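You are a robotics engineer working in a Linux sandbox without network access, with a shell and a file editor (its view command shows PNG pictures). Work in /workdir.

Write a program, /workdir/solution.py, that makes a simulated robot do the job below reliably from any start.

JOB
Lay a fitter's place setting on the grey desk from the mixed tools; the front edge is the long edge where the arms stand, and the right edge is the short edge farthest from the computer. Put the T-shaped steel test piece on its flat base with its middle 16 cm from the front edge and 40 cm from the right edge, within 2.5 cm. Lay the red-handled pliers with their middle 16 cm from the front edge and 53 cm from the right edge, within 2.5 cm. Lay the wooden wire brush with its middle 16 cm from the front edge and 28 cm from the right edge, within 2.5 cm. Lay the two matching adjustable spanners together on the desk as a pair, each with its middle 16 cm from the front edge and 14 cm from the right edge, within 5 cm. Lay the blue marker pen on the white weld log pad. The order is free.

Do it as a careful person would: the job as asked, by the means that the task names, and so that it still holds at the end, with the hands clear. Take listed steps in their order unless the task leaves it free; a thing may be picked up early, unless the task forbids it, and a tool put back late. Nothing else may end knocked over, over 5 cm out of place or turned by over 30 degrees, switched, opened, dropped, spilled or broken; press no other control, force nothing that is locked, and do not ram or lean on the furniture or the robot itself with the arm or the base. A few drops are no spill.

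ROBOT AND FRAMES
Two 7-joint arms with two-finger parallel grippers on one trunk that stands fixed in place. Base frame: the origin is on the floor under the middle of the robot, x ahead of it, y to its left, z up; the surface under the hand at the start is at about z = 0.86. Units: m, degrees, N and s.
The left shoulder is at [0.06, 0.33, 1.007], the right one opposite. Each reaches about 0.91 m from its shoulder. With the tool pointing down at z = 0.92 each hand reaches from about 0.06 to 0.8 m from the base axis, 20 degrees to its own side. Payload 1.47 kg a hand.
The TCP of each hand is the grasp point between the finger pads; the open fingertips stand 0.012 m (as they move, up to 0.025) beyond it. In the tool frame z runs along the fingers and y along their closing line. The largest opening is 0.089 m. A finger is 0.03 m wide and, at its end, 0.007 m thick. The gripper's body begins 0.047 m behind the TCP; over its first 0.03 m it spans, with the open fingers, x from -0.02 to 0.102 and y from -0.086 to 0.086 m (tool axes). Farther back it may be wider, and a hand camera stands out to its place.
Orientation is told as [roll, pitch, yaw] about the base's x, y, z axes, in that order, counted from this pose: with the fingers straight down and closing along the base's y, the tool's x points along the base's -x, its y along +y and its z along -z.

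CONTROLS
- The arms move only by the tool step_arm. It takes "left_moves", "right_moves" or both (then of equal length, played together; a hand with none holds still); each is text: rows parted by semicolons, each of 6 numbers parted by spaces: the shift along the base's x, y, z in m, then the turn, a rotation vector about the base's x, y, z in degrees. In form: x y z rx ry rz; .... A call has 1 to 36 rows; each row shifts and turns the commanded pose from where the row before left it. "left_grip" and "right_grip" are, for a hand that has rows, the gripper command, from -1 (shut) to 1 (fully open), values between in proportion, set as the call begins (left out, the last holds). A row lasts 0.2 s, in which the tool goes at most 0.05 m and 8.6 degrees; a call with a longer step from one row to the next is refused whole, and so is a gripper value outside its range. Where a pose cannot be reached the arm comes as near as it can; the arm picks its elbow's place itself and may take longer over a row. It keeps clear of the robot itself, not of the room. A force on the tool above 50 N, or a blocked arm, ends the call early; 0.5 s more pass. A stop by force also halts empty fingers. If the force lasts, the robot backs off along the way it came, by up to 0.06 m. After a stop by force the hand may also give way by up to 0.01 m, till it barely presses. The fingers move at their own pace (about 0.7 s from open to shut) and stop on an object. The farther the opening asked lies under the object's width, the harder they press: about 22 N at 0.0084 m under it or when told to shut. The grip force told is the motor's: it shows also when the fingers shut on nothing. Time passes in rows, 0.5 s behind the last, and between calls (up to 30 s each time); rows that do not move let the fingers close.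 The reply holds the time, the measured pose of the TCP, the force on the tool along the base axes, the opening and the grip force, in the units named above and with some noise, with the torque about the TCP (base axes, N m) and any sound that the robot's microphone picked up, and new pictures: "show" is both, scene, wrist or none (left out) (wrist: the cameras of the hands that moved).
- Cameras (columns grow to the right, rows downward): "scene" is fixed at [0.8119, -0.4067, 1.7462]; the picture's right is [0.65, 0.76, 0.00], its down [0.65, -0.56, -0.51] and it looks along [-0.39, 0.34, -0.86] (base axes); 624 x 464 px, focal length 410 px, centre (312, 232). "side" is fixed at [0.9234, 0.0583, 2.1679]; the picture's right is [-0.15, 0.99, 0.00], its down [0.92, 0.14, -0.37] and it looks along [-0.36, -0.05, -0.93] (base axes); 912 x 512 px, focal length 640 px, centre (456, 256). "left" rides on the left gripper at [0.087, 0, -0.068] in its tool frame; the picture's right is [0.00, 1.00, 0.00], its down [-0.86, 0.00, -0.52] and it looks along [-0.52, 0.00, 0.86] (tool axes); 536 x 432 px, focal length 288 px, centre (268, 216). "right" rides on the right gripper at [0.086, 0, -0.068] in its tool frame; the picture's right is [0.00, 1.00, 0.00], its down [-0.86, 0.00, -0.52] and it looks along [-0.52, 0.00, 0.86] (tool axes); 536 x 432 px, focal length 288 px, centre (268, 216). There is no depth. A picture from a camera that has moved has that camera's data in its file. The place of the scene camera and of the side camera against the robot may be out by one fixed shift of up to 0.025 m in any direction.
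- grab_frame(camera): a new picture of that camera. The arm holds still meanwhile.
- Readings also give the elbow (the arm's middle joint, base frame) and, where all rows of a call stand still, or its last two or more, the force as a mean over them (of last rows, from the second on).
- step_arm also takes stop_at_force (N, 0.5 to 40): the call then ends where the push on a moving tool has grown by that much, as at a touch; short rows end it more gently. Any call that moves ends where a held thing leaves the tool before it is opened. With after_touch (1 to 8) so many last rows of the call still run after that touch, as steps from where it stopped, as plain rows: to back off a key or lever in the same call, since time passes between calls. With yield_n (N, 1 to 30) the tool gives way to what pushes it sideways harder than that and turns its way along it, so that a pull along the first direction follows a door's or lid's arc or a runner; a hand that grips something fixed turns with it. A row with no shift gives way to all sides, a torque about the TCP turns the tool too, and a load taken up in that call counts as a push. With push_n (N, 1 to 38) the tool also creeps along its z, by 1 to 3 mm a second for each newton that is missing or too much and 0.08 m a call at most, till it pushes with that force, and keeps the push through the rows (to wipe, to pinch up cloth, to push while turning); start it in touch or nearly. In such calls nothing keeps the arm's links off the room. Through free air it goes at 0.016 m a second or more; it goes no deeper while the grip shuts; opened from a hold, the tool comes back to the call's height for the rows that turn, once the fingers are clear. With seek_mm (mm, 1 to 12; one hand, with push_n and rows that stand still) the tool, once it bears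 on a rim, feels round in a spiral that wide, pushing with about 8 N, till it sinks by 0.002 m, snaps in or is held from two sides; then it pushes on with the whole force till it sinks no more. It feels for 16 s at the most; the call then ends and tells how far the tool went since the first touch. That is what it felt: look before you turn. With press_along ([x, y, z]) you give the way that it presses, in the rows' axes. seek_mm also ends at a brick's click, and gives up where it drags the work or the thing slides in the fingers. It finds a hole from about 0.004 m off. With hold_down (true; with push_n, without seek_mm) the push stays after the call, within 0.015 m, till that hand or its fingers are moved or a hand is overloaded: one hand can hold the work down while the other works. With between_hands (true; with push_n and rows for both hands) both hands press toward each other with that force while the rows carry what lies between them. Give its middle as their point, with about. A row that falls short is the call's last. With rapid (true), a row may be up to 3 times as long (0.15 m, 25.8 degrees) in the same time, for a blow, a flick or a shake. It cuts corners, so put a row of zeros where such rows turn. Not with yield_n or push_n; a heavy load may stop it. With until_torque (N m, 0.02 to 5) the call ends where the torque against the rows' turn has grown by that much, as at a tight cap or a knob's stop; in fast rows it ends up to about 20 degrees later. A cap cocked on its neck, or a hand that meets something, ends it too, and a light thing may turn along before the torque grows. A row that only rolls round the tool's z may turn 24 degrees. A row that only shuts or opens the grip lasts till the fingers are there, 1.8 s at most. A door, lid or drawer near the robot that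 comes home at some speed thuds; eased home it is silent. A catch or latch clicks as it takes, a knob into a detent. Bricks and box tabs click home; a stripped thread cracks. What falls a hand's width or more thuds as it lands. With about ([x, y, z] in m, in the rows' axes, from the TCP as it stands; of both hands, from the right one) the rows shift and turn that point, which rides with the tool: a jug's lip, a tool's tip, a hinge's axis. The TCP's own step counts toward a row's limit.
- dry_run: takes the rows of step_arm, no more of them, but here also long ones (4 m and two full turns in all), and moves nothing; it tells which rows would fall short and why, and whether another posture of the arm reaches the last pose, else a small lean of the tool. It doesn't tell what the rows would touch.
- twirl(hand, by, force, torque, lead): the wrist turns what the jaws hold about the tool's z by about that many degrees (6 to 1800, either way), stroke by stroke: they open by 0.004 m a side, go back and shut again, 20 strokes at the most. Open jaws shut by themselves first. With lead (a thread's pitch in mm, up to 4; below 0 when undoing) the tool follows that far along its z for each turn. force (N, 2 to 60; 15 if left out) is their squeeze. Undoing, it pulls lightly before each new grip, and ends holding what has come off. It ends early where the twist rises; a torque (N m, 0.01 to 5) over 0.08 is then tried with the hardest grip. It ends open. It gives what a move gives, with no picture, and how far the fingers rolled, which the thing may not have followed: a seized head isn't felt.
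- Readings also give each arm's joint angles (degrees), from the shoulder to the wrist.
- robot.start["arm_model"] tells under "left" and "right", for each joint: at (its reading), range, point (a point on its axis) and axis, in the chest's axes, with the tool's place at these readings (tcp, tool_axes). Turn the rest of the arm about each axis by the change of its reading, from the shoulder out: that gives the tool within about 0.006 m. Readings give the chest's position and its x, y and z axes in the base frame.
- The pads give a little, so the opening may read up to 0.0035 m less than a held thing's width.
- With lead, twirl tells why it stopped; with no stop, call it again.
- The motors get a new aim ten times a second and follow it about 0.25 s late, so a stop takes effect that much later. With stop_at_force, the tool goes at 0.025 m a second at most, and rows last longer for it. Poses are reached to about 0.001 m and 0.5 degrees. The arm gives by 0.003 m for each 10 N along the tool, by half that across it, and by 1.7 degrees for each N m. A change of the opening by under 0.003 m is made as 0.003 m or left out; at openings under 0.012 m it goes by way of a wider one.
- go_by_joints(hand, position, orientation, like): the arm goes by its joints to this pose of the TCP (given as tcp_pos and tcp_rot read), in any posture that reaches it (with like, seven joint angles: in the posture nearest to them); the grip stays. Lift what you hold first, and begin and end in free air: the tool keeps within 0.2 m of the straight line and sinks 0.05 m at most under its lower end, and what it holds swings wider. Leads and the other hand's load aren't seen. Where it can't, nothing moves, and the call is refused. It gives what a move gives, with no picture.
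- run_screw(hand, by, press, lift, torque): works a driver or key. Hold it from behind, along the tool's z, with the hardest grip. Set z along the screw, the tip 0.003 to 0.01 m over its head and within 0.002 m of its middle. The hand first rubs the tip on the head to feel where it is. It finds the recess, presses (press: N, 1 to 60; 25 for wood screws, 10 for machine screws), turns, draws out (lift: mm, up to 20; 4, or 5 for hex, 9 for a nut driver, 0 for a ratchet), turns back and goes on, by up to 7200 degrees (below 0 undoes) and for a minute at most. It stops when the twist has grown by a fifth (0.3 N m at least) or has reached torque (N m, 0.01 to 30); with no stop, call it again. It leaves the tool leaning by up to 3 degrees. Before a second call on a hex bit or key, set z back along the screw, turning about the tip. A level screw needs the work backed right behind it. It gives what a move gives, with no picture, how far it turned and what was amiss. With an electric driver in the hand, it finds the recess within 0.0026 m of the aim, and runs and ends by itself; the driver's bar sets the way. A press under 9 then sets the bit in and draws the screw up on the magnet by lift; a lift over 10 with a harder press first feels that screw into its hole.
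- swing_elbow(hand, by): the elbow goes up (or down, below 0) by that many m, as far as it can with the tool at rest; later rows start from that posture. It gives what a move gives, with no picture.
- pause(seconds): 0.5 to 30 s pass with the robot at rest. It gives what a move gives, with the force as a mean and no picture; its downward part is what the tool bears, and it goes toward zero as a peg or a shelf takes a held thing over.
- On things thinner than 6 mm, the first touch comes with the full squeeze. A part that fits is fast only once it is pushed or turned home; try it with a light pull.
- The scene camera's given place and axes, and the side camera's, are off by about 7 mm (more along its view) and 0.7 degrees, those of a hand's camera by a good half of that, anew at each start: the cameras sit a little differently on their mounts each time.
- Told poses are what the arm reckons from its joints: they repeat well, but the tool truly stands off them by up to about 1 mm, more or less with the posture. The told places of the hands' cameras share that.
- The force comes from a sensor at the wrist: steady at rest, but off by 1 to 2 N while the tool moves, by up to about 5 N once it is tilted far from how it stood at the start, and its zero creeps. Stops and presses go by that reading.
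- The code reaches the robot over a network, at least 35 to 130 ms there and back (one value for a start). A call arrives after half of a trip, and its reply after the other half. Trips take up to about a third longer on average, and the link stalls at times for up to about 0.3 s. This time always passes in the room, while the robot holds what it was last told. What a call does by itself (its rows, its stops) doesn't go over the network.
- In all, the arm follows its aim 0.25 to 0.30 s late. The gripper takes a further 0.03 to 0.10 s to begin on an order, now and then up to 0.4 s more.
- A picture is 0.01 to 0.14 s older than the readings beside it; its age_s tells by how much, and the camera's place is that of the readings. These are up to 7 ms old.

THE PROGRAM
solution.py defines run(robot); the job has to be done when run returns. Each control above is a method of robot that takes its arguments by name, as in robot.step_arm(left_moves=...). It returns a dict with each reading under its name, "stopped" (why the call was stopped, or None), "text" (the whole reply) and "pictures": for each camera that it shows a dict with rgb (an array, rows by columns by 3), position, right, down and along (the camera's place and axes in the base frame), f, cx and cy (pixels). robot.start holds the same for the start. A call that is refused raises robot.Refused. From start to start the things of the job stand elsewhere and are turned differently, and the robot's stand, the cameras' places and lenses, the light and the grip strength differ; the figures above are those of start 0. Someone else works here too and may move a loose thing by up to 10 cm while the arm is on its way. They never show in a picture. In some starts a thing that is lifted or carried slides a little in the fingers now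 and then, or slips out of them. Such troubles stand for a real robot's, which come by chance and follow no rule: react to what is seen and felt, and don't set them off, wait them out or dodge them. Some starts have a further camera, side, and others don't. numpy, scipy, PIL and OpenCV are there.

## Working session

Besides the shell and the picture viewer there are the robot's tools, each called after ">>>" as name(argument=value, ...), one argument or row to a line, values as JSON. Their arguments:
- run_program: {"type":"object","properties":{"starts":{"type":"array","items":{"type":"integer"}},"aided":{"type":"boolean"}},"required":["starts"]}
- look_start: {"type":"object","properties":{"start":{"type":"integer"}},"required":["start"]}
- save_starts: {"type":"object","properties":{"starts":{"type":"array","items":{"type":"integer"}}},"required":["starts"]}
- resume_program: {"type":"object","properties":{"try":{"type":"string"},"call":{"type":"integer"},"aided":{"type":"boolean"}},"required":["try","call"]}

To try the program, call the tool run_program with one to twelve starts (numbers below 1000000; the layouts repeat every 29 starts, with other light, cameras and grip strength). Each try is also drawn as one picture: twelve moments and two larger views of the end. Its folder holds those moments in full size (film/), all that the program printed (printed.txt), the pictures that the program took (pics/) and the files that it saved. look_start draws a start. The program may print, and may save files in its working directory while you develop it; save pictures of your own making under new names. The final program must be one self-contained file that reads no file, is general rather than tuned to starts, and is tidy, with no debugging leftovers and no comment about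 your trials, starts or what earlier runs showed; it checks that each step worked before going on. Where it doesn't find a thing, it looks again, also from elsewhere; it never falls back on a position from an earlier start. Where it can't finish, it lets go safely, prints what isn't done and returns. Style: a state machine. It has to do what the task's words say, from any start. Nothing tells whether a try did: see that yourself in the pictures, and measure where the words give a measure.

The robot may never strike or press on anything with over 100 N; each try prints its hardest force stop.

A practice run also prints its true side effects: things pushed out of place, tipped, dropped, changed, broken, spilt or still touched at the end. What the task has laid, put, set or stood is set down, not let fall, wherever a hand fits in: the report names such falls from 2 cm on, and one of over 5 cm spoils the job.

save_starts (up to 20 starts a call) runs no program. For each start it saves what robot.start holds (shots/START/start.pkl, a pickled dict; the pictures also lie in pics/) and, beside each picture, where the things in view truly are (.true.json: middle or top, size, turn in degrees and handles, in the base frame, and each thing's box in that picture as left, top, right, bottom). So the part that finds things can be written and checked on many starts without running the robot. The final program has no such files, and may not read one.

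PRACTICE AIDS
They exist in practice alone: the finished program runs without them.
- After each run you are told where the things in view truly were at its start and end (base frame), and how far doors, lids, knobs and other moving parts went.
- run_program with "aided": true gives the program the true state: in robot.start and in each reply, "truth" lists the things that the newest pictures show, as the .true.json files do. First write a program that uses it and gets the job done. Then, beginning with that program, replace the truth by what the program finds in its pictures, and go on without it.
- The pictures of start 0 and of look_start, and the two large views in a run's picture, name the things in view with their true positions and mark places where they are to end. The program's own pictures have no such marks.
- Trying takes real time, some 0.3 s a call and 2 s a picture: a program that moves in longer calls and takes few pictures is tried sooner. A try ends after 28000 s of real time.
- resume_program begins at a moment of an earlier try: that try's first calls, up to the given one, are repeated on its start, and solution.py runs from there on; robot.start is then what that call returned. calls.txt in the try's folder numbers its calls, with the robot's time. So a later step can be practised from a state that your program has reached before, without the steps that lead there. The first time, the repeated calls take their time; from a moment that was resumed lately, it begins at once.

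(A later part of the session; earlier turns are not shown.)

```bash
cd /workdir; ls; wc -l src/*.py; cat src/a_base.py src/b_view.py src/c_kinds.py
```

```text
brief.py
build.sh
cam.py
dataset.py
dev.sh
dev_hook.py
exp1.py
exp2.py
explore_lib.py
fingerfit.py
mont.py
pic.py
pics
plans.sh
rect.py
runs
sheet.py
shots
sol.py
solution.py
src
start0
t_cab.py
t_close.py
t_dbg.py
t_desk.py
t_find.py
t_mean.py
t_near.py
t_plan.py
t_top.py
truth_tab.py
v
   72 src/a_base.py
  165 src/b_view.py
  165 src/c_kinds.py
  150 src/d_find.py
  112 src/e_places.py
  313 src/f_plan.py
   93 src/g_arms.py
  219 src/h_machine.py
 1289 total
"""Lay a fitter's place setting on the grey desk.

The hand cameras find the desk and the tools by their outlines and colours. A state machine then
takes one tool after another to its place and looks again after every step.
Lengths are in metres, angles in degrees, and everything is told in the base frame.
"""
from collections import Counter
from dataclasses import dataclass, field
from enum import Enum, auto

import cv2
import numpy as np
from scipy.spatial.transform import Rotation

DESK_Z = 0.86
DESK_DEPTH, DESK_WIDTH = 0.68, 0.825
HANDS = ("left", "right")
SIDE = {"left": 1, "right": -1}
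FULLY_OPEN = 0.089


# ---------------------------------------------------------------------------------------------
# Geometry. A flat pose is (x, y, yaw); a hand pose is (x, y, z, roll, pitch, yaw).

def wrap(angle, period=360):
    return (angle + period / 2) % period - period / 2


def rotation(roll_pitch_yaw):
    return Rotation.from_euler("xyz", roll_pitch_yaw, degrees=True).as_matrix()


def tool_axes(roll_pitch_yaw):
    """The tool's x, y and z axes as columns."""
    return rotation(roll_pitch_yaw) * [-1, 1, -1]


def to_base(poses, points):
    """Points (m, 2) of a thing's own frame, for flat poses (..., 3); gives (..., m, 2)."""
    poses, points = np.asarray(poses, float)[..., None, :], np.atleast_2d(points)
    cos, sin = np.cos(np.radians(poses[..., 2])), np.sin(np.radians(poses[..., 2]))
    return np.stack([poses[..., 0] + cos * points[:, 0] - sin * points[:, 1],
                     poses[..., 1] + sin * points[:, 0] + cos * points[:, 1]], -1)


def to_own(pose, points):
    """Base points (..., 2) in the frame of a flat pose."""
    return (np.asarray(points) - pose[:2]) @ rotation([0, 0, pose[2]])[:2, :2]


def over_desk(desk, points, margin):
    own = to_own(desk, points)
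    return np.all((own > margin) & (own < np.array([DESK_DEPTH, DESK_WIDTH]) - margin), -1)


def at_height(points, z):
    return np.concatenate([points, np.full(points.shape[:-1] + (1,), z)], -1)


def lattice(*axes):
    """All combinations of the values along each axis, one to a row."""
    return np.stack(np.meshgrid(*axes, indexing="ij"), -1).reshape(-1, len(axes))


def climb(score, start, step, rounds):
    """The best parameters near start, by ever finer lattices; score(rows, scale) rates rows."""
    best = np.array(start, float)
    around = lattice(*[np.arange(-2, 3)] * len(best)) * step
    for scale in 0.5 ** np.arange(rounds):
        trials = best + around * scale
        best = trials[np.argmax(score(trials, scale))]
    return best


# ---------------------------------------------------------------------------------------------
# Hand cameras

# Straight pieces of an open finger's silhouette: tool x, y beyond the pad, z (mm).
FINGER_SILHOUETTE = [((15.1, 7.8, -5), (14.9, 7.6, 8)), ((14.5, 7.5, 10.6), (14.5, 3, 10.6)),
                     ((10, 0.7, 11.1), (-11, 0.7, 11.1)), ((-14.9, 0.3, 7), (-14.9, 0.3, -12))]

# Logarithms of red over green and of blue over green, taken against the grey of the desk.
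COLOURS = {"red": lambda r, b: (r - 0.35) / 0.2,
           "wood": lambda r, b: np.minimum((r - 0.08) / 0.08, (-b - 0.08) / 0.08),
           "blue": lambda r, b: (b - r - 0.3) / 0.2,
           "yellow": lambda r, b: np.minimum((-b - 0.1) / 0.15, (0.15 - r) / 0.05),
           "grey": lambda r, b: (0.3 - np.abs(r - b)) / 0.1}


def tip_length(opening):
    """How far the fingertips stand beyond the TCP: they swing on links."""
    return 0.025 - 0.059 + np.sqrt(0.059 ** 2 - (opening / 2 - 0.0075) ** 2)


def lookup(image, pixels):
    """Bilinear values of an image at pixels (..., m, 2); zero outside it."""
    flat = pixels.reshape(-1, pixels.shape[-2], 2).astype(np.float32)
    values = cv2.remap(image, flat, None, cv2.INTER_LINEAR, borderMode=cv2.BORDER_CONSTANT)
    return values.reshape(pixels.shape[:-1] + (-1,))


class Shot:
    """A picture of a hand camera with the state of that hand."""

    def __init__(self, reply, hand):
        picture = reply["pictures"][hand]
        self.hand = hand
        self.rgb = np.asarray(picture["rgb"], np.float32)
        self.position = np.array(picture["position"], float)
        self.axes = np.array([picture[axis] for axis in ("right", "down", "along")], float)
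        self.focal = picture["f"]
        self.centre = np.array([picture["cx"], picture["cy"]]) - 0.5
        self.tcp = np.array(reply[hand + "_tcp_pos"], float)
        self.tool = tool_axes(reply[hand + "_tcp_rot"])
        self.opening = reply[hand + "_grip_width"]

    def in_camera(self, points):
        return (points - self.position) @ self.axes.T

    def pixels(self, in_camera):
        return in_camera[..., :2] / np.maximum(in_camera[..., 2:], 0.01) * self.focal + self.centre

    def finger_points(self, points, side):
        """Base points of a finger, given as tool x, y beyond its pad and z."""
        points = (points + [0, self.opening / 2, 0]) * [1, side, 1]
        return self.tcp + points @ self.tool.T


class Mount:
    """How a hand camera truly sits and tints, measured on its pictures of the open fingers."""

    def __init__(self, shots):
        grey = np.mean([shot.rgb.mean(2) for shot in shots], 0)
        shot = shots[0]
        ends = np.array(FINGER_SILHOUETTE) / 1000
        points = np.linspace(ends[:, 0], ends[:, 1], 10, axis=1)
        points = shot.in_camera(np.array([shot.finger_points(points, side) for side in (-1, 1)]))
        along = np.gradient(shot.pixels(points), axis=2) * np.array([1, -1])[:, None, None, None]
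        outward = (along[..., ::-1] * [1, -1]).reshape(-1, 2)
        outward /= np.linalg.norm(outward, axis=1, keepdims=True)
        points = points.reshape(-1, 3)

        def contrast(trials, scale):
            moved = points - trials[:, None, :3]
            moved[..., :2] += np.radians(trials[:, None, 3:]) * moved[..., 1::-1] * [-1, 1]
            pixels, width = shot.pixels(moved), max(0.7, 6 * scale)
            soft = cv2.GaussianBlur(grey, (0, 0), width)
            step = lookup(soft, pixels + width * outward) - lookup(soft, pixels - width * outward)
            return step.mean((1, 2))

        fit = climb(contrast, np.zeros(4), [0.003, 0.003, 0.005, 0.6], 7)
        self.shift, self.twist = fit[:3], fit[3]
        above_fingers = np.concatenate([shot.rgb[:250:5, ::5].reshape(-1, 3) for shot in shots])
        bright = above_fingers[above_fingers.sum(1) > np.median(above_fingers.sum(1))]
        self.tint = np.median(bright / bright.mean(1, keepdims=True), 0)


class View:
    """A shot made ready for matching: corrected camera, and layers of edges and colours."""

    def __init__(self, shot, mount):
        self.shot = shot
        shot.position = shot.position + mount.shift @ shot.axes
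        shot.axes = rotation([0, 0, mount.twist]) @ shot.axes
        self.shrink(min(1.0, (shot.position[2] - DESK_Z) / shot.focal / 0.0011))
        rgb = shot.rgb / mount.tint + 10
        light = np.log(rgb.mean(2))
        logs = np.log(cv2.GaussianBlur(rgb, (0, 0), 0.8))
        red, blue = logs[..., 0] - logs[..., 1], logs[..., 2] - logs[..., 1]
        self.seen = self.beside_fingers()
        self.layers = {name: np.clip(rule(red, blue), 0, 1) for name, rule in COLOURS.items()}
        self.layers["edge"], self.layers["busy"] = self.edges([light, red, blue])
        self.layers["white"] = np.clip((light - np.median(light[self.seen > 0])) / 0.2, 0, 1)
        self.layers["dark"] = np.clip((cv2.GaussianBlur(light, (0, 0), 6) - light) / 0.2, 0, 1)

    def keep_to(self, desk):
        """Add a layer without the desk's own edges and those beyond it, for the grey things."""
        shot = self.shot
        rows, columns = np.indices(self.seen.shape)
        offset = (np.stack([columns, rows], -1) - shot.centre) / shot.focal
        rays = at_height(offset, 1.0) @ shot.axes
        length = (shot.position[2] - DESK_Z) / np.maximum(-rays[..., 2:], 1e-3)
        inside = over_desk(desk, shot.position[:2] + length * rays[..., :2], 0.008)
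        self.layers["inner edge"] = self.layers["edge"] * inside[..., None]
        self.layers["busy"] *= inside

    def shrink(self, factor):
        """Close pictures are made coarser, so that edges are as wide in all of them."""
        shot, factor = self.shot, max(0.5, np.round(8 * factor) / 8)
        shot.rgb = cv2.resize(shot.rgb, None, fx=factor, fy=factor, interpolation=cv2.INTER_AREA)
        shot.focal, shot.centre = shot.focal * factor, (shot.centre + 0.5) * factor - 0.5

    def beside_fingers(self):
        shot = self.shot
        tip = tip_length(shot.opening)
        hull = np.r_[lattice([-0.018, 0.018], [-0.002, 0.011], [tip + 0.002, tip - 0.03]),
                     lattice([-0.018, 0.02], [-0.012, 0.035], [tip - 0.05])]
        seen = np.zeros(shot.rgb.shape[:2], np.float32)
        seen[1:int(0.92 * len(seen)), 1:-1] = 1
        for side in (-1, 1):
            pixels = shot.pixels(shot.in_camera(shot.finger_points(hull, side)))
            cv2.fillConvexPoly(seen, cv2.convexHull(pixels.round().astype(np.int32)), 0)
        return cv2.erode(seen, np.ones((5, 5), np.uint8))

    def edges(self, channels):
        """Each pixel's edge as (cos, sin) of twice its normal's angle on a level plane."""
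        def gradient_tensor(blur):
            gradients = (np.gradient(cv2.GaussianBlur(one, (0, 0), blur)) for one in channels)
            return sum((right + 1j * down) ** 2 for down, right in gradients)

        shot, tensor = self.shot, gradient_tensor(0.9)
        normal, steep = np.angle(tensor) / 2, np.sqrt(np.abs(tensor))
        sharp = np.maximum(0, steep - np.sqrt(np.abs(gradient_tensor(5))))
        floor = max(0.01, 2 * np.median(steep[self.seen > 0]))
        crest = steep / (cv2.dilate(steep, np.ones((5, 5), np.uint8)) + 1e-6)
        strength = sharp ** 2 / (sharp ** 2 + floor ** 2) * np.minimum(1, 1.4 * crest)
        rows, columns = np.indices(steep.shape)
        across = np.stack([np.cos(normal), np.sin(normal)], -1)
        offset = (np.stack([columns, rows], -1) - shot.centre) / shot.focal
        plane = np.dstack([across, -(across * offset).sum(-1)]) @ shot.axes
        angle = 2 * np.arctan2(plane[..., 1], plane[..., 0])
        edge = np.dstack([np.cos(angle), np.sin(angle)]) * strength[..., None]
        busy = sharp ** 2 / (sharp ** 2 + (3 * floor) ** 2)
        return edge.astype(np.float32), busy.astype(np.float32)


def blend(views, layer, points):
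    """A layer's values at base points (..., m, 3), near views counting most, and what is seen."""
    total = weights = 0
    for view in views:
        in_camera = view.shot.in_camera(points)
        pixels = view.shot.pixels(in_camera)
        distance = np.linalg.norm(in_camera, axis=-1, keepdims=True)
        steep = view.shot.position[2] - points[..., 2:] > 0.45 * distance
        weight = lookup(view.seen, pixels) * (steep & (in_camera[..., 2:] > 0.02)) / distance ** 4
        total, weights = total + weight * lookup(view.layers[layer], pixels), weights + weight
    return total / (weights + 1e-6), weights[..., 0] > 1e-3


# ---------------------------------------------------------------------------------------------
# What the things look like. Shapes are in mm, with x along the thing and its middle at 0.

@dataclass
class Cue:
    """Points of a thing, at a height over the desk, where a layer of the views should answer."""
    layer: str
    height: float
    points: np.ndarray
    normals: np.ndarray
    weight: float
    least: float

    def expected(self, yaws):
        if not self.layer.endswith("edge"):
            return np.ones(np.shape(yaws) + (len(self.points), 1))
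        angles = 2 * np.radians(self.normals + np.asarray(yaws)[..., None])
        return np.stack([np.cos(angles), np.sin(angles)], -1)


def along_lines(lines, spacing):
    points, normals = [], []
    for line in lines:
        for a, b in zip(np.array(line[:-1], float), np.array(line[1:], float)):
            count = max(1, round(np.linalg.norm(b - a) / spacing))
            points += [a + (b - a) * (i + 0.5) / count for i in range(count)]
            normals += [np.degrees(np.arctan2(*(b - a)[::-1])) + 90] * count
    return np.array(points) / 1000, np.array(normals)


def trace(layer, height, lines, weight, least, spacing=5):
    return Cue(layer, height / 1000, *along_lines(lines, spacing), weight, least)


def mirrored(line):
    return [(x, -y) for x, y in line]


def both_sides(*lines):
    return [*lines, *map(mirrored, lines)]


def box(x0, x1, y0, y1):
    return [(x0, y0), (x1, y0), (x1, y1), (x0, y1), (x0, y0)]


@dataclass(eq=False)
class Kind:
    """looks: the cues of each way that it can lie. blocks: (x0, x1, y0, y1, height) of its bulk.
    grip: where it is taken, across y; shifts: how far along x from there that may be.
    width: its width there. tips: the fingertips' height. roll: the hand's largest lean across it.
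    balance: the x at which a push from the side does not turn it."""
    name: str
    looks: list
    blocks: list
    count: int = 1
    grip: tuple = (0, 0)
    shifts: tuple = (0, -15, 15, -30)
    width: float = 0
    tips: float = 0
    roll: float = 0
    balance: float = 0
    period: int = 360

    def __post_init__(self):
        for length in ("blocks", "grip", "shifts", "width", "tips", "balance"):
            setattr(self, length, np.array(getattr(self, length)) / 1000)

    @property
    def height(self):
        return self.blocks[:, 4].max()

    @property
    def coloured(self):
        return any(cue.layer in ("red", "wood", "blue") for cue in self.looks[0])

    def footprint(self, margin=0.0, spacing=0.012):
        def spread(low, high):
            count = int((high - low + 2 * margin) / spacing) + 2
            return np.linspace(low - margin, high + margin, count)
        return np.concatenate([lattice(spread(x0, x1), spread(y0, y1))
                               for x0, x1, y0, y1, _ in self.blocks])


def spanner_cues(flip):
    handle = [[(38, 12), (20, 10), (-10, 9), (-60, 10), (-94, 11), (-102, 7), (-104, 1), (-102, -5),
               (-94, -9), (-60, -8), (-10, -8.5), (20, -10), (38, -12)]]
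    head = [[(48, -14), (39, 0), (38, 12), (44, 22), (54, 25), (70, 27), (88, 21), (100, 12),
             (105, 2), (76, 10)],
            [(72, -3), (98, -12), (94, -21), (82, -28), (70, -26), (64, -21), (50, -16)]]
    jaws = [[(50, 8), (95, 8)], [(50, -4), (95, -4)], [(60, -15), (90, -15)]]
    handle, head, jaws = ([flip(line) for line in lines] for lines in (handle, head, jaws))
    return [trace("inner edge", 8, handle, 0.55, 0.22), trace("inner edge", 12, head, 0.45, 0.15, 4),
            trace("busy", 14, jaws, 0.15, 0.3, 7), trace("grey", 10, [[(-90, 0), (90, 0)]], 0.1, 0.6, 9)]


SPANNER = Kind(
    "adjustable spanner", [spanner_cues(list), spanner_cues(mirrored)],
    [(-104, 40, -11, 11, 11), (40, 104, -28, 28, 16)], count=2,
    grip=(3, 0), shifts=(0, -15), width=22, tips=1.5, roll=4, balance=25)

PLIERS = Kind(
    "pliers",
    [[trace("edge", 8, both_sides([(14, 6), (0, 9), (-20, 12), (-50, 15), (-83, 14), (-86, 20),
                                 (-83, 26), (-50, 27), (-20, 26), (0, 24), (16, 20), (14, 6)],
                                [(17, 16), (34, 10), (45, 12), (68, 12), (86, 6), (86, 0)]),
          0.7, 0.3),
      trace("red", 10, both_sides([(-80, 20), (-50, 21), (-20, 19), (11, 14)]), 0.3, 0.6, 7)]],
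    [(-87, 18, -28, 28, 16), (18, 87, -15, 15, 16)], grip=(8, 0), shifts=(0, -15, -30), width=49, tips=2, roll=4)

BRUSH = Kind(
    "wire brush",
    [[trace("edge", 34, both_sides([(-133, 0), (-130, 7), (-122, 10.5), (-80, 11), (-20, 9), (-5, 11),
                                  (10, 15), (115, 15), (127, 10), (133, 0)]), 0.7, 0.3),
      trace("wood", 38, [[(-115, 0), (125, 0)], *both_sides([(15, 9), (115, 9)])], 0.3, 0.5, 7)]],
    [(-133, 133, -15, 15, 40)], grip=(35, 0), width=30, tips=14, roll=16)

MARKER = Kind(
    "marker pen",
    [[trace("edge", 9, [box(-67, 67, -9, 9), [(-59, -9), (-59, 9)], [(20, -9), (20, 9)]], 0.6, 0.3),
      trace("blue", 14, both_sides([(24, 2), (63, 2)]), 0.3, 0.5, 7),
      trace("grey", 14, both_sides([(-54, 3), (15, 3)]), 0.1, 0.5, 7),
      trace("inner edge", 9, [box(-67, 67, -9, 9)], 0.1, 0.35, 7)]],
    [(-68, 68, -10, 10, 19)], shifts=(0, -20, 20, -45, 45), width=18, tips=1.5, roll=12)

TEST_PIECE = Kind(
    "steel test piece",
    [[trace("inner edge", 5, both_sides([(-60, 35), (60, 35)]), 0.3, 0.15),
      trace("inner edge", 5, [[(-60, -35), (-60, 35)], [(60, -35), (60, 35)]], 0.3, 0.2, 4),
      trace("inner edge", 45, [box(-60, 60, 2, 8)], 0.4, 0.15),
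      trace("yellow", 6, [[(-48, -20), (-30, -20)], [(-46, -27), (-28, -27)]], 0.15, 0),
      trace("grey", 6, [[(-50, 20), (50, 20)], [(-20, -20), (50, -20)]], 0.1, 0.6, 9)]],
    [(-60, 60, -35, 35, 7), (-60, 60, 1, 9, 45)], grip=(0, 5), width=6, tips=16, roll=12)

PAD = Kind(
    "weld log pad",
    [[trace("edge", 12, [box(-105, 105, -75, 75)], 1.0, 0.6, 8),
      trace("white", 12, [box(-97, 97, -67, 67)], 0.2, 0, 12)]],
    [(-105, 105, -75, 75, 12)], period=180)

PLAIN_SPANNER = Kind(
    "plain spanner",
    [[trace("inner edge", 5, both_sides([(-66, 6), (30, 6), (60, 8)]), 0.5, 0.25),
      trace("inner edge", 5, both_sides([(-87, 0), (-84, 7), (-77, 10), (-70, 8)],
                                      [(60, 8), (66, 13), (75, 15), (85, 11)],
                                      [(85, 7), (71, 6), (69, 0)]), 0.5, 0.2, 3),
      trace("grey", 5, [[(-60, 0), (60, 0)]], 0.1, 0.6, 9)]],
    [(-87, 60, -9, 9, 9), (60, 87, -15, 15, 9)])

HEX_KEY = Kind(
    "hex key",
    [[trace("inner edge", 3, [[(-47, -18), (43, -18), (47, -14), (47, 18)],
                            [(-47, -13), (40, -13), (42, -11), (42, 18)]], 1.0, 0.45, 4),
      trace("dark", 3, [[(-44, -15.5), (45, -15.5), (45, 14)]], 0.2, 0.4)]],
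    [(-47, 47, -18, -13, 5), (42, 47, -18, 18, 5)])

TOOLS = (PLIERS, BRUSH, MARKER, SPANNER, TEST_PIECE)
NEEDED = (PAD, *TOOLS)
KINDS = (*NEEDED, PLAIN_SPANNER, HEX_KEY)
PAD_HEIGHT = 0.012

# The desk's own frame begins at its front right corner: x from the front, y from the right edge.
DESK_OUTLINE = [trace("edge", 0, [box(1, 1000 * DESK_DEPTH - 1, 2, 1000 * DESK_WIDTH - 1)], 1, 0.3, 9)]
```

```bash
cd /workdir; cat src/d_find.py src/e_places.py
```

```text
# ---------------------------------------------------------------------------------------------
# Finding things in the views

SEARCH_RANGE = 0.13


@dataclass(eq=False)
class Thing:
    """A thing as seen; floor is the height over the desk of what it lies on."""
    kind: Kind
    pose: np.ndarray
    score: float = 0.0
    floor: float = 0.0

    def height_at(self, points, margin=0.0):
        own, height = to_own(self.pose, points), 0.0
        for x0, x1, y0, y1, top in self.kind.blocks:
            inside = ((np.abs(own[..., 0] - (x0 + x1) / 2) <= (x1 - x0) / 2 + margin)
                      & (np.abs(own[..., 1] - (y0 + y1) / 2) <= (y1 - y0) / 2 + margin))
            height = np.maximum(height, inside * (self.floor + top))
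        return height

    def share_on(self, other, margin=0.0):
        """Which share of this thing's footprint lies within the other's."""
        return np.mean(other.height_at(to_base(self.pose, self.kind.footprint()), margin) > 0)


def cue_answers(views, cues, poses, floor=0.0):
    """How well each cue answers at each pose, and which share of it is seen."""
    answers, shares = [], []
    for cue in cues:
        points = at_height(to_base(poses, cue.points), DESK_Z + floor + cue.height)
        values, seen = blend(views, cue.layer, points)
        total = (values * cue.expected(poses[:, 2])).sum((1, 2))
        answers.append(total / np.maximum(seen.sum(1), 0.5 * len(cue.points)))
        shares.append(seen.mean(1))
    return np.array(answers), np.array(shares)


def share_seen(views, thing):
    points = to_base(thing.pose, thing.kind.footprint())
    return blend(views, "grey", at_height(points, DESK_Z + thing.floor))[1].mean()


def refine(views, cues, pose, floor=0.0, step=(0.002, 0.002, 1.5)):
    """The best pose near the given one, its score, and whether every cue bears it out."""
    views = [view for view in views if cue_answers([view], cues[:2], pose[None], floor)[1].any()]
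    if not views:
        return pose, 0.0, False
    weights = np.array([cue.weight for cue in cues])
    pose = climb(lambda poses, _: weights @ cue_answers(views, cues, poses, floor)[0],
                 pose, step, 4)
    answers = cue_answers(views, cues, pose[None], floor)[0][:, 0]
    return pose, weights @ answers, np.all(answers >= [cue.least for cue in cues])


def propose(views, cues, low, high, yaws, count, floor=0.0, cell=0.004):
    """Likely poses with their origin between low and high, from top views of the layers."""
    turned = [to_base(np.c_[0 * yaws, 0 * yaws, yaws], cue.points) for cue in cues]
    corners = np.concatenate([points.reshape(-1, 2) for points in turned])
    first, size = corners.min(0), np.round(np.ptp(corners, axis=0) / cell).astype(int) + 1
    shape = np.ceil((high - low) / cell).astype(int) + 1
    halves = np.moveaxis(np.indices(2 * (shape + size - 1)), 0, -1) * cell / 2 + low + first
    scores = np.zeros((len(yaws), *shape), np.float32)
    for cue, points in zip(cues, turned):
        top_view = blend(views, cue.layer, at_height(halves, DESK_Z + floor + cue.height))[0]
        top_view = np.atleast_3d(cv2.GaussianBlur(top_view.astype(np.float32), (0, 0), 0.8))
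        top_view = np.ascontiguousarray(top_view[::2, ::2])
        indices = np.round((points - first) / cell).astype(int)
        for score, index, expected in zip(scores, indices, cue.expected(yaws)):
            pattern = np.zeros((*size, top_view.shape[2]), np.float32)
            np.add.at(pattern, tuple(index.T), expected * cue.weight / len(index))
            score += cv2.matchTemplate(top_view, pattern, cv2.TM_CCORR)
    poses = []
    for _ in range(count):
        turn, row, column = np.unravel_index(np.argmax(scores), scores.shape)
        poses.append(np.r_[low + cell * np.array([row, column]), yaws[turn]])
        alike = np.abs(wrap(yaws - yaws[turn])) < 25
        scores[alike, max(0, row - 15):row + 16, max(0, column - 15):column + 16] = -1
    return poses


def best_fit(views, kind, pose, floor, strict=True):
    """The thing of this kind that lies at about this pose, or None."""
    fits = []
    for turned_over, cues in enumerate(kind.looks):
        fitted, score, borne_out = refine(views, cues, pose, floor)
        if borne_out or not strict:
            fits.append(Thing(kind, fitted, score * 0.9 ** turned_over, floor))
    return max(fits, key=lambda fit: fit.score, default=None)


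def find(views, kind, middle, half_size, known, desk):
    """The things of a kind within half_size of a point, best first, that no known thing explains."""
    pads = [thing for thing in known if thing.kind is PAD]
    areas = [(np.asarray(middle), np.asarray(half_size), 0.0)]
    if kind is MARKER:
        areas += [(pad.pose[:2], 0.11, PAD_HEIGHT) for pad in pads
                  if np.all(np.abs(pad.pose[:2] - middle) < np.add(half_size, 0.11))]
    yaws, fits = np.arange(0.0, kind.period, 5), []
    for centre, half, floor in areas:
        for pose in propose(views, kind.looks[0], centre - half, centre + half, yaws,
                            2 + 3 * kind.count, floor):
            on_pad = any(pad.height_at(pose[:2]) > 0 for pad in pads)
            if over_desk(desk, pose[:2], 0.0) and not (floor and not on_pad):
                fits.append(best_fit(views, kind, pose, PAD_HEIGHT * on_pad))
    found = []
    for fit in sorted(filter(None, fits), key=lambda fit: -fit.score):
        others = [thing for thing in known + found if not (thing.kind is PAD and kind.coloured)]
        if all(fit.share_on(other, 0.012) < 0.5 for other in others):
            found.append(fit)
    return found


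def find_all(views, desk):
    middle = to_base(desk, [DESK_DEPTH / 2, DESK_WIDTH / 2])[0]
    half_size = np.abs(to_base(desk, lattice([0, DESK_DEPTH], [0, DESK_WIDTH])) - middle).max(0)
    things = []
    for kind in KINDS:
        things += find(views, kind, middle, half_size, things, desk)[:kind.count]
    return things


def find_desk(views):
    """The flat pose of the desk's front right corner, or None."""
    rough = propose(views, DESK_OUTLINE, np.array([0.05, -0.7]), np.array([0.5, -0.15]),
                    np.arange(-12.0, 12.5, 1.0), 3)
    fits = [refine(views, DESK_OUTLINE, pose, step=(0.002, 0.002, 0.3)) for pose in rough]
    pose, _, borne_out = max(fits, key=lambda fit: fit[1])
    return pose if borne_out else None


def differ(kind, pose, other):
    """Whether two flat poses of a thing lie too far apart for one plan to serve both."""
    return (np.linalg.norm(pose[:2] - other[:2]) > 0.014
            or abs(wrap(pose[2] - other[2], kind.period)) > 7)


def find_near(view, expected, others, desk):
    """Where a thing is seen around the pose at which it is expected, or None."""
    def likelihood(fit):
        turned = abs(wrap(fit.pose[2] - expected.pose[2], fit.kind.period)) > 60
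        return fit.score - 0.12 * turned - 0.6 * np.linalg.norm(fit.pose[:2] - expected.pose[:2])

    fits = find([view], expected.kind, expected.pose[:2], SEARCH_RANGE, others, desk)
    unmoved = best_fit([view], expected.kind, expected.pose, expected.floor, strict=False)
    fits += [unmoved] * bool(unmoved.score > 0.45)
    return max(fits, key=likelihood, default=None)


# ---------------------------------------------------------------------------------------------
# Where the things belong

FROM_FRONT = 0.16
FROM_RIGHT = {PLIERS: 0.53, TEST_PIECE: 0.40, BRUSH: 0.28, SPANNER: 0.14}
ALLOWED = {PLIERS: 0.025, TEST_PIECE: 0.025, BRUSH: 0.025, SPANNER: 0.05}
PAIR_SPACING = 0.064


@dataclass
class Goal:
    pose: np.ndarray
    cost: float
    floor: float = 0.0


class Scene:
    """The desk and the things on it, as last seen."""

    def __init__(self, desk, things):
        self.desk, self.things = desk, things

    def all_of(self, *kinds):
        return [thing for thing in self.things if thing.kind in kinds]

    def missing(self):
        return [kind for kind in NEEDED if len(self.all_of(kind)) < kind.count]

    def on_desk(self, from_front, from_right, yaw=0.0):
        return np.r_[to_base(self.desk, [from_front, from_right])[0], self.desk[2] + yaw]

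    def off_place(self, thing):
        place = self.on_desk(FROM_FRONT, FROM_RIGHT[thing.kind])
        return np.linalg.norm(thing.pose[:2] - place[:2])

    def in_place(self, thing, reserve=0.01):
        """Whether a tool lies as asked, with a reserve for the error of sight."""
        if thing.kind is MARKER:
            ends = to_base(thing.pose, [(-0.068, 0), (0.068, 0)])
            return any(np.all(pad.height_at(ends, 0.01 - reserve) > 0) for pad in self.all_of(PAD))
        alone = all(thing.share_on(other) < 0.04 for other in self.things if other is not thing)
        return alone and self.off_place(thing) <= ALLOWED[thing.kind] - reserve

    def out_of_place(self, reserve=0.01):
        return [thing for thing in self.all_of(*TOOLS) if not self.in_place(thing, reserve)]

    def goals(self, thing):
        """The poses at which a tool may end, the neatest the cheapest."""
        if thing.kind is MARKER:
            return [Goal(np.r_[to_base(pad.pose, [along, 0])[0], pad.pose[2] + yaw],
                         3 * abs(along) + (wrap(yaw, 180) / 100) ** 2, PAD_HEIGHT)
                    for pad in self.all_of(PAD) for along in (0, -0.025, 0.025)
                    for yaw in range(0, 360, 15)]
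        sides, yaws = [(0, 0)], [(0, 0), (180, 0)]
        if thing.kind is TEST_PIECE:
            yaws += [(90, 0.3), (270, 0.3)]
        if thing.kind is SPANNER:
            sides = [(-PAIR_SPACING / 2, 0), (PAIR_SPACING / 2, 0.1)]
            for mate in self.all_of(SPANNER):
                if mate is not thing and self.in_place(mate):
                    turn = mate.pose[2] - self.desk[2]
                    yaws = [(yaw, 1.5 * (abs(wrap(yaw - turn)) > 90)) for yaw, _ in yaws]
        shifts = [(0, 0), (0, -0.006), (0, 0.006), (-0.01, 0), (0.01, 0)]
        return [Goal(self.on_desk(FROM_FRONT + dx, FROM_RIGHT[thing.kind] + side + dy, yaw),
                     side_cost + yaw_cost + 60 * np.hypot(dx, dy))
                for side, side_cost in sides for yaw, yaw_cost in yaws for dx, dy in shifts]

    def halts(self, thing):
        """Free spots from which a tool can be taken anew, the handiest the cheapest."""
        goal = min(self.goals(thing), key=lambda goal: goal.cost, default=None)
        if goal is None:
            return []
        shoulder = SHOULDERS["left" if goal.pose[1] > 0 else "right"][:2]
        others = [other for other in self.things if other is not thing]
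        others += [Thing(other.kind, place.pose) for other in self.out_of_place()
                   if other.kind is not thing.kind for place in self.goals(other)[:1]]
        relief, halts = Relief(others, self.desk, 0.025), []
        for spot in lattice(np.arange(0.12, 0.56, 0.06), np.arange(0.06, 0.76, 0.06),
                            np.arange(0, 360, 30)):
            pose = self.on_desk(*spot)
            points = to_base(pose, thing.kind.footprint())
            turn = abs(wrap(pose[2] - goal.pose[2], 360 if thing.kind is SPANNER else 180))
            reach = np.linalg.norm(pose[:2] - shoulder)
            if (0.3 < reach < 0.72 and turn <= 120 and over_desk(self.desk, points, 0.015).all()
                    and not relief.at(points).any()):
                way = sum(np.linalg.norm(pose[:2] - end[:2]) for end in (goal.pose, thing.pose))
                halts.append(Goal(pose, 0.3 + 0.5 * way + 0.002 * turn))
        return halts


class Relief:
    """A map of the heights over the desk, with every thing grown by a margin.

    What lies more than a little beyond the far edge or the front edge counts as a wall."""
    CELL = 0.004

    def __init__(self, things, desk, margin):
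        self.first = desk[:2] - 0.3
        cells = np.moveaxis(np.indices((325, 360)), 0, -1) * self.CELL + self.first
        from_front = to_own(desk, cells)[..., 0]
        self.heights = 1.0 * ((from_front < -0.09) | (from_front > DESK_DEPTH + 0.045))
        for thing in things:
            row, column = np.maximum(0, ((thing.pose[:2] - self.first) / self.CELL).astype(int) - 45)
            near = np.s_[row:row + 91, column:column + 91]
            self.heights[near] = np.maximum(self.heights[near], thing.height_at(cells[near], margin))

    def at(self, points):
        index = np.round((points[..., :2] - self.first) / self.CELL).astype(int)
        index = np.clip(index, 0, np.array(self.heights.shape) - 1)
        return self.heights[index[..., 0], index[..., 1]]
```

```bash
cd /workdir; cat src/f_plan.py
```

```text
# ---------------------------------------------------------------------------------------------
# What the arms can reach

SHOULDERS = {hand: np.array([0.06, 0.33 * SIDE[hand], 1.007]) for hand in HANDS}
UPPER_ARM, FOREARM = 0.298, 0.351
WRIST_BEHIND_TCP, WRIST_ASIDE = 0.247, 0.076
SPAN_LIMITS = (0.15, 0.643)
TWIST_LIMIT = 168
# A cabinet stands behind the left arm: that elbow may go this far behind the desk's front edge.
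ELBOW_ROOM = 0.33


def shoulder_to_wrist(hand, poses):
    along = tool_axes(poses[:, 3:])[..., 2]
    reach = poses[:, :3] - WRIST_BEHIND_TCP * along - SHOULDERS[hand]
    aside = reach - along * (reach * along).sum(-1, keepdims=True)
    return reach - WRIST_ASIDE * aside / np.linalg.norm(aside, axis=-1, keepdims=True)


def elbow_x(hand, wrists):
    """How far ahead the raised elbow stands, allowing for its swing outward."""
    span = np.linalg.norm(wrists, axis=-1)
    bend = np.clip((UPPER_ARM ** 2 + span ** 2 - FOREARM ** 2) / (2 * UPPER_ARM * span), -1, 1)
    outward = UPPER_ARM * np.cos(np.arcsin(wrists[:, 2] / span) + np.arccos(bend))
    bearing = np.arctan2(SIDE[hand] * wrists[:, 1], wrists[:, 0])
    return SHOULDERS[hand][0] + outward * np.cos(bearing) - 0.12 * np.maximum(0, np.sin(bearing))


def easy_yaw(hand, poses):
    """The hand's yaw with its last joint at mid-range: the camera points away from the shoulder."""
    outward = poses[..., :2] - SHOULDERS[hand][:2]
    return np.degrees(np.arctan2(outward[..., 1], outward[..., 0])) + 180 * SIDE[hand]


def unwound(hand, poses, twist=0.0):
    """The same hand poses, with the yaw counted so that the wrist's twist is near the given one."""
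    poses, near = poses.copy(), easy_yaw(hand, poses) + twist
    poses[..., 5] = near + wrap(poses[..., 5] - near)
    return poses


def has_room(hand, poses, front_edge, spare=0.0):
    wrists = shoulder_to_wrist(hand, poses)
    span = np.linalg.norm(wrists, axis=-1)
    free = (hand == "right") | (elbow_x(hand, wrists) > front_edge - ELBOW_ROOM)
    return free & (span > SPAN_LIMITS[0]) & (span < SPAN_LIMITS[1] - spare)


def strain(hand, poses, front_edge):
    """A cost for working near the limits of the arm; infinite beyond them."""
    span = np.linalg.norm(shoulder_to_wrist(hand, poses), axis=-1)
    twist = np.abs(poses[:, 5] - easy_yaw(hand, poses))
    cost = (8 * np.maximum(0, span - 0.62) + 4 * np.maximum(0, 0.22 - span)
            + 0.008 * np.maximum(0, twist - 125))
    return np.where(has_room(hand, poses, front_edge) & (twist < TWIST_LIMIT), cost, np.inf)


def eased(hand, pose, front_edge):
    """The hand pose, shifted from or toward the shoulder as far as the arm needs to have room."""
    outward = np.r_[pose[:2] - SHOULDERS[hand][:2], np.zeros(4)]
    shifts = sorted(np.arange(-40, 41) * 0.005, key=abs)
    trials = pose + np.outer(shifts, outward / np.linalg.norm(outward))
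    return trials[np.argmax(has_room(hand, trials, front_edge, spare=0.012))]


def backed_off(pose, distance):
    """The hand pose drawn back along the fingers."""
    return pose - distance * np.r_[tool_axes(pose[3:])[:, 2], 0, 0, 0]


def raised(poses, height):
    return poses + np.array([0, 0, height, 0, 0, 0])


def in_steps(corners, step):
    """The points after the first of a path through corners, at most a step apart."""
    return np.concatenate([np.linspace(a, b, int(np.linalg.norm((b - a) / step)) + 2)[1:]
                           for a, b in zip(corners[:-1], corners[1:])])


# ---------------------------------------------------------------------------------------------
# Planning a move: the hand, its grip on the thing, the goal and the route

FINGER_PLAYS = (0.009, 0.004)
TUG_OPENING = 0.07
LEAST_LIFT, SAFE_LIFT = 0.028, 0.045
# Flat things go first, so that nothing has to be lifted high over the tall ones.
TURN = {SPANNER: 0.0, PLIERS: 0.3, MARKER: 0.5, BRUSH: 0.9, TEST_PIECE: 0.9}


def hand_outline(opening):
    """Points on the fingers, the palm and the camera, in the tool frame."""
    tip, points = tip_length(opening), []
    for behind_tip, thickness in ((0, 0.008), (0.018, 0.011), (0.033, 0.028), (0.05, 0.042)):
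        across = opening / 2 + np.linspace(0, thickness, 3)
        points.append(lattice([-0.014, 0, 0.014], np.r_[across, -across], [tip - behind_tip]))
    points.append(lattice(np.linspace(-0.02, 0.102, 7), np.linspace(-0.04, 0.04, 5), [-0.047]))
    points.append(lattice([-0.045, 0.115], np.linspace(-0.05, 0.05, 5), [-0.077]))
    return np.concatenate(points)


def depth_of_tips(axes, openings):
    """How far under the TCP the lowest corner of a fingertip comes."""
    corners = [lattice([-0.0135, 0.0135], [-half - 0.006, half + 0.006], [tip_length(2 * half)])
               for half in np.array(openings) / 2]
    return -(axes[:, 2] @ np.concatenate(corners).T).min(1)


def grips_for(kind, opening):
    """Hand poses in the thing's frame (z over its floor) that take it, and their costs.

    The hand leans to reach far or near things; its lowest corner then sets its height."""
    shift, roll, pitch, flip = lattice(kind.shifts, np.arange(-kind.roll, kind.roll + 1, 4),
                                       np.arange(-21, 43, 7), [0, 180]).T
    axes = tool_axes(np.c_[roll, pitch, flip])
    bite = min(0.01, (kind.height - kind.tips) / 3)
    contact = np.c_[-0.009 * np.clip(pitch / 15, -1, 1), 0 * pitch, 0 * pitch + 0.025 - bite]
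    place = kind.grip + np.c_[shift, 0 * shift] - np.einsum("nij,nj->ni", axes, contact)[:, :2]
    height = kind.tips + depth_of_tips(axes, [kind.width, opening])
    costs = 15 * np.abs(shift) + 0.3 * np.abs(roll) / kind.roll + 0.006 * np.abs(pitch)
    return np.c_[place, height, roll, pitch, flip], costs


def hooks_for(kind):
    """Hand poses with both fingers behind the thing's side, to draw it nearer, and their costs."""
    side, pitch = lattice([-1, 1], np.arange(7, 43, 7)).T
    angles = np.c_[0 * pitch, pitch, -90 * side]
    axes = tool_axes(angles)
    behind = kind.blocks[:, 3].max() + 0.005 + kind.blocks[-1, 4] * np.tan(np.radians(pitch))
    near_edge = axes @ [-0.015, 0, tip_length(TUG_OPENING)]
    place = np.c_[0 * side + kind.balance, side * behind] - near_edge[:, :2]
    return np.c_[place, 0.002 + depth_of_tips(axes, [TUG_OPENING]), angles], 0.004 * pitch


def hand_poses(grips, pose, floor):
    """Hand poses for grips (n, 6) on a thing at a flat pose."""
    return np.c_[to_base(pose, grips[:, :2]), grips[:, 2:] + [DESK_Z + floor, 0, 0, pose[2]]]


@dataclass
class Plan:
    """pick and place are hand poses; route holds those in between. A tug lifts nothing."""
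    thing: Thing
    hand: str
    grip: np.ndarray
    opening: float
    goal: Goal
    pick: np.ndarray
    place: np.ndarray
    cost: float
    route: list = field(default_factory=list)
    tug: bool = False

    def clear_of(self, pose):
        """The hand pose from which the fingers slide onto the thing."""
        return backed_off(pose, self.thing.kind.height - self.thing.kind.tips + 0.012)

    def aim(self):
        """Aim at the thing where it was last seen."""
        pick = hand_poses(self.grip[None], self.thing.pose, self.thing.floor)[0]
        pick[5] = self.pick[5] + wrap(pick[5] - self.pick[5])
        self.pick, self.route[0] = pick, np.r_[pick[:2], self.route[0][2], pick[3:]]


class Planner:
    """Plans the move of one thing among the others, shunning grips like those of failed plans."""

    def __init__(self, scene, thing, failed):
        self.scene, self.thing = scene, thing
        self.failed = [plan for plan in failed if plan.thing.kind is thing.kind]
        others = [other for other in scene.things if other is not thing]
        self.tight, self.wide = (Relief(others, scene.desk, margin) for margin in (0.002, 0.01))

    def strain(self, hand, poses):
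        return strain(hand, poses, self.scene.desk[0])

    def rate(self, hand, grips, opening, pose, floor):
        """The hand poses of grips on the thing at a flat pose, and what they cost there."""
        poses = unwound(hand, hand_poses(grips, pose, floor))
        costs = np.maximum(self.strain(hand, poses), self.strain(hand, raised(poses, LEAST_LIFT)))
        reached = np.isfinite(costs)
        if reached.any():
            axes = tool_axes(poses[reached, 3:]).transpose(0, 2, 1)
            points = poses[reached, None, :3] + hand_outline(opening) @ axes
            heights = points[..., 2] - DESK_Z + 0.001
            costs[reached] += np.where((self.tight.at(points) > heights).any(1), np.inf,
                                       0.3 * (self.wide.at(points) > heights).any(1))
        return poses, costs

    def picks(self, hand, grips, costs, opening):
        """The grips that this hand can take on the thing where it lies: grips, poses and costs."""
        poses, there = self.rate(hand, grips, opening, self.thing.pose, self.thing.floor)
        costs = costs + there
        for plan in self.failed:
            apart = np.linalg.norm((poses - plan.pick) / np.repeat([0.03, 15], 3), axis=1)
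            costs += (plan.hand == hand) * 0.6 * np.exp(-apart ** 2)
        chosen = np.argsort(costs)[:min(100, np.isfinite(costs).sum())]
        return grips[chosen], poses[chosen], costs[chosen]

    def is_free(self, goal):
        points = to_base(goal.pose, self.thing.kind.footprint(spacing=0.006))
        return self.tight.at(points).max() <= goal.floor

    def options(self, goals, opening):
        """The best grips of either hand for each goal, the cheapest first."""
        plans, choice = [], grips_for(self.thing.kind, opening)
        for hand in HANDS:
            grips, picks, costs = self.picks(hand, *choice, opening)
            for goal in goals if len(grips) else []:
                places, totals = self.rate(hand, grips, opening, goal.pose, goal.floor)
                totals += costs + goal.cost + 0.001 * np.abs(places[:, 5] - picks[:, 5])
                for flip in (0, 180):
                    among = np.where(grips[:, 5] == flip, totals, np.inf)
                    best = np.argmin(among)
                    if np.isfinite(among[best]):
                        plans.append(Plan(self.thing, hand, grips[best], opening, goal,
                                          picks[best], places[best], totals[best]))
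        return sorted(plans, key=lambda plan: plan.cost)

    def add_route(self, plan):
        """Give the plan the route that keeps the thing lowest and least over other things."""
        thing, desk = self.thing, self.scene.desk
        bulk = hand_outline(thing.kind.width) @ tool_axes(plan.grip[3:]).T + plan.grip[:3]
        points = np.r_[at_height(thing.kind.footprint(spacing=0.015), 0.0),
                       bulk[bulk[:, 2] < 0.05][::2]]
        flat = to_own(plan.grip[[0, 1, 5]], points[:, :2])
        start, end = plan.pick[[0, 1, 5]], plan.place[[0, 1, 5]]
        vias = to_base(desk, lattice(np.arange(0.08, 0.62, 0.06), np.arange(0.08, 0.78, 0.06)))
        vias = np.r_[vias, np.linspace(start[:2], end[:2], 7)]
        lengths = np.linalg.norm(vias - start[:2], axis=1) + np.linalg.norm(vias - end[:2], axis=1)
        middle, best = (start[2] + end[2]) / 2, np.inf
        for via, length in zip(vias[np.argsort(lengths)], np.sort(lengths)):
            if length >= best:
                break
            for yaws in ((middle, middle), (start[2],) * 2, (end[2],) * 2, (start[2], end[2])):
                corners = np.array([start, [*via, yaws[0]], [*via, yaws[1]], end])
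                path = in_steps(corners, np.array([0.025, 0.025, 10]))
                swept = to_base(path, flat)
                lift = max(LEAST_LIFT + thing.floor,
                           (self.wide.at(swept) - points[:, 2]).max() + 0.018)
                over = (self.tight.at(swept) > points[:, 2] + plan.goal.floor).any(1).sum()
                off_desk = (~over_desk(desk, path[:, :2], 0.03)).sum()
                cost = (length + 12 * (lift - LEAST_LIFT) + 2 * (lift > SAFE_LIFT)
                        + 0.1 * (over + off_desk) + 0.05 * (yaws[0] != yaws[1]))
                if cost < best and lift < 0.2:
                    poses = np.tile(raised(plan.grip, DESK_Z + lift), (len(path) + 4, 1))
                    poses[:, [0, 1, 5]] = np.r_[corners, path]
                    if np.isfinite(self.strain(plan.hand, poses)).all():
                        best, plan.route = cost, list(poses[:4])
        plan.cost += 0.5 * best

    def carries(self, goals, count):
        """So many plans, to different goals or by different grips, that carry the thing."""
        goals, plans = list(filter(self.is_free, goals)), []
        for extra, play in enumerate(FINGER_PLAYS):
            tried = []
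            for plan in self.options(goals, self.thing.kind.width + 2 * play):
                if len(tried) < count and not any(is_like(plan, other) for other in tried):
                    plan.cost += 0.5 * extra
                    self.add_route(plan)
                    tried.append(plan)
            plans = [plan for plan in tried if plan.route]
            if plans:
                break
        return plans

    def tugs(self):
        """Plans that draw a flat thing sideways over the desk, toward a shoulder."""
        thing, plans = self.thing, []
        for hand in HANDS if thing.kind.height < 0.02 and not thing.floor else ():
            for grip, pick, cost in zip(*self.picks(hand, *hooks_for(thing.kind), TUG_OPENING)):
                for way in np.arange(0.01, 0.125, 0.01):
                    ahead = to_base(thing.pose, [0, -np.sign(grip[1]) * way])[0]
                    goal = Goal(np.r_[ahead, thing.pose[2]], 1.2 + way)
                    points = to_base(goal.pose, thing.kind.footprint())
                    place, there = self.rate(hand, grip[None], TUG_OPENING, goal.pose, 0.0)
                    if self.wide.at(points).any() or np.isinf(there[0]):
                        break
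                    if way > 0.045 and over_desk(self.scene.desk, points, 0.0).all():
                        plans.append(Plan(thing, hand, grip, TUG_OPENING, goal, pick, place[0],
                                          cost + goal.cost, [pick], tug=True))
        best = min(plans, key=lambda plan: plan.cost, default=None)
        return [plan for plan in plans if plan.grip is best.grip][::2]


def is_like(plan, other):
    return (plan.hand == other.hand and abs(plan.place[5] - other.place[5]) < 20
            and np.linalg.norm(plan.place[:2] - other.place[:2]) < 0.05)


def cost_to_follow(scene, plan):
    """The cost of the move that takes the thing on from where a plan leaves it."""
    moved = Thing(plan.thing.kind, plan.goal.pose)
    later = Scene(scene.desk, [moved if thing is plan.thing else thing for thing in scene.things])
    sequels = Planner(later, moved, []).carries(later.goals(moved), 2)
    return min((sequel.cost for sequel in sequels), default=4.0)


def best_plan(scene, things, failed):
    """The best plan to move one of the things to its place or nearer to it, or None."""
    def rank(plan):
        return plan.cost + TURN[plan.thing.kind]

    planners = [Planner(scene, thing, failed) for thing in things]
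    plans = [plan for planner in planners for plan in planner.carries(scene.goals(planner.thing), 4)]
    if min((plan.cost for plan in plans), default=np.inf) > 1.5:
        for planner in planners:
            for plan in planner.carries(scene.halts(planner.thing), 6) + planner.tugs():
                plan.cost += cost_to_follow(scene, plan)
                plans.append(plan)
    return min(plans, key=rank, default=None)
```

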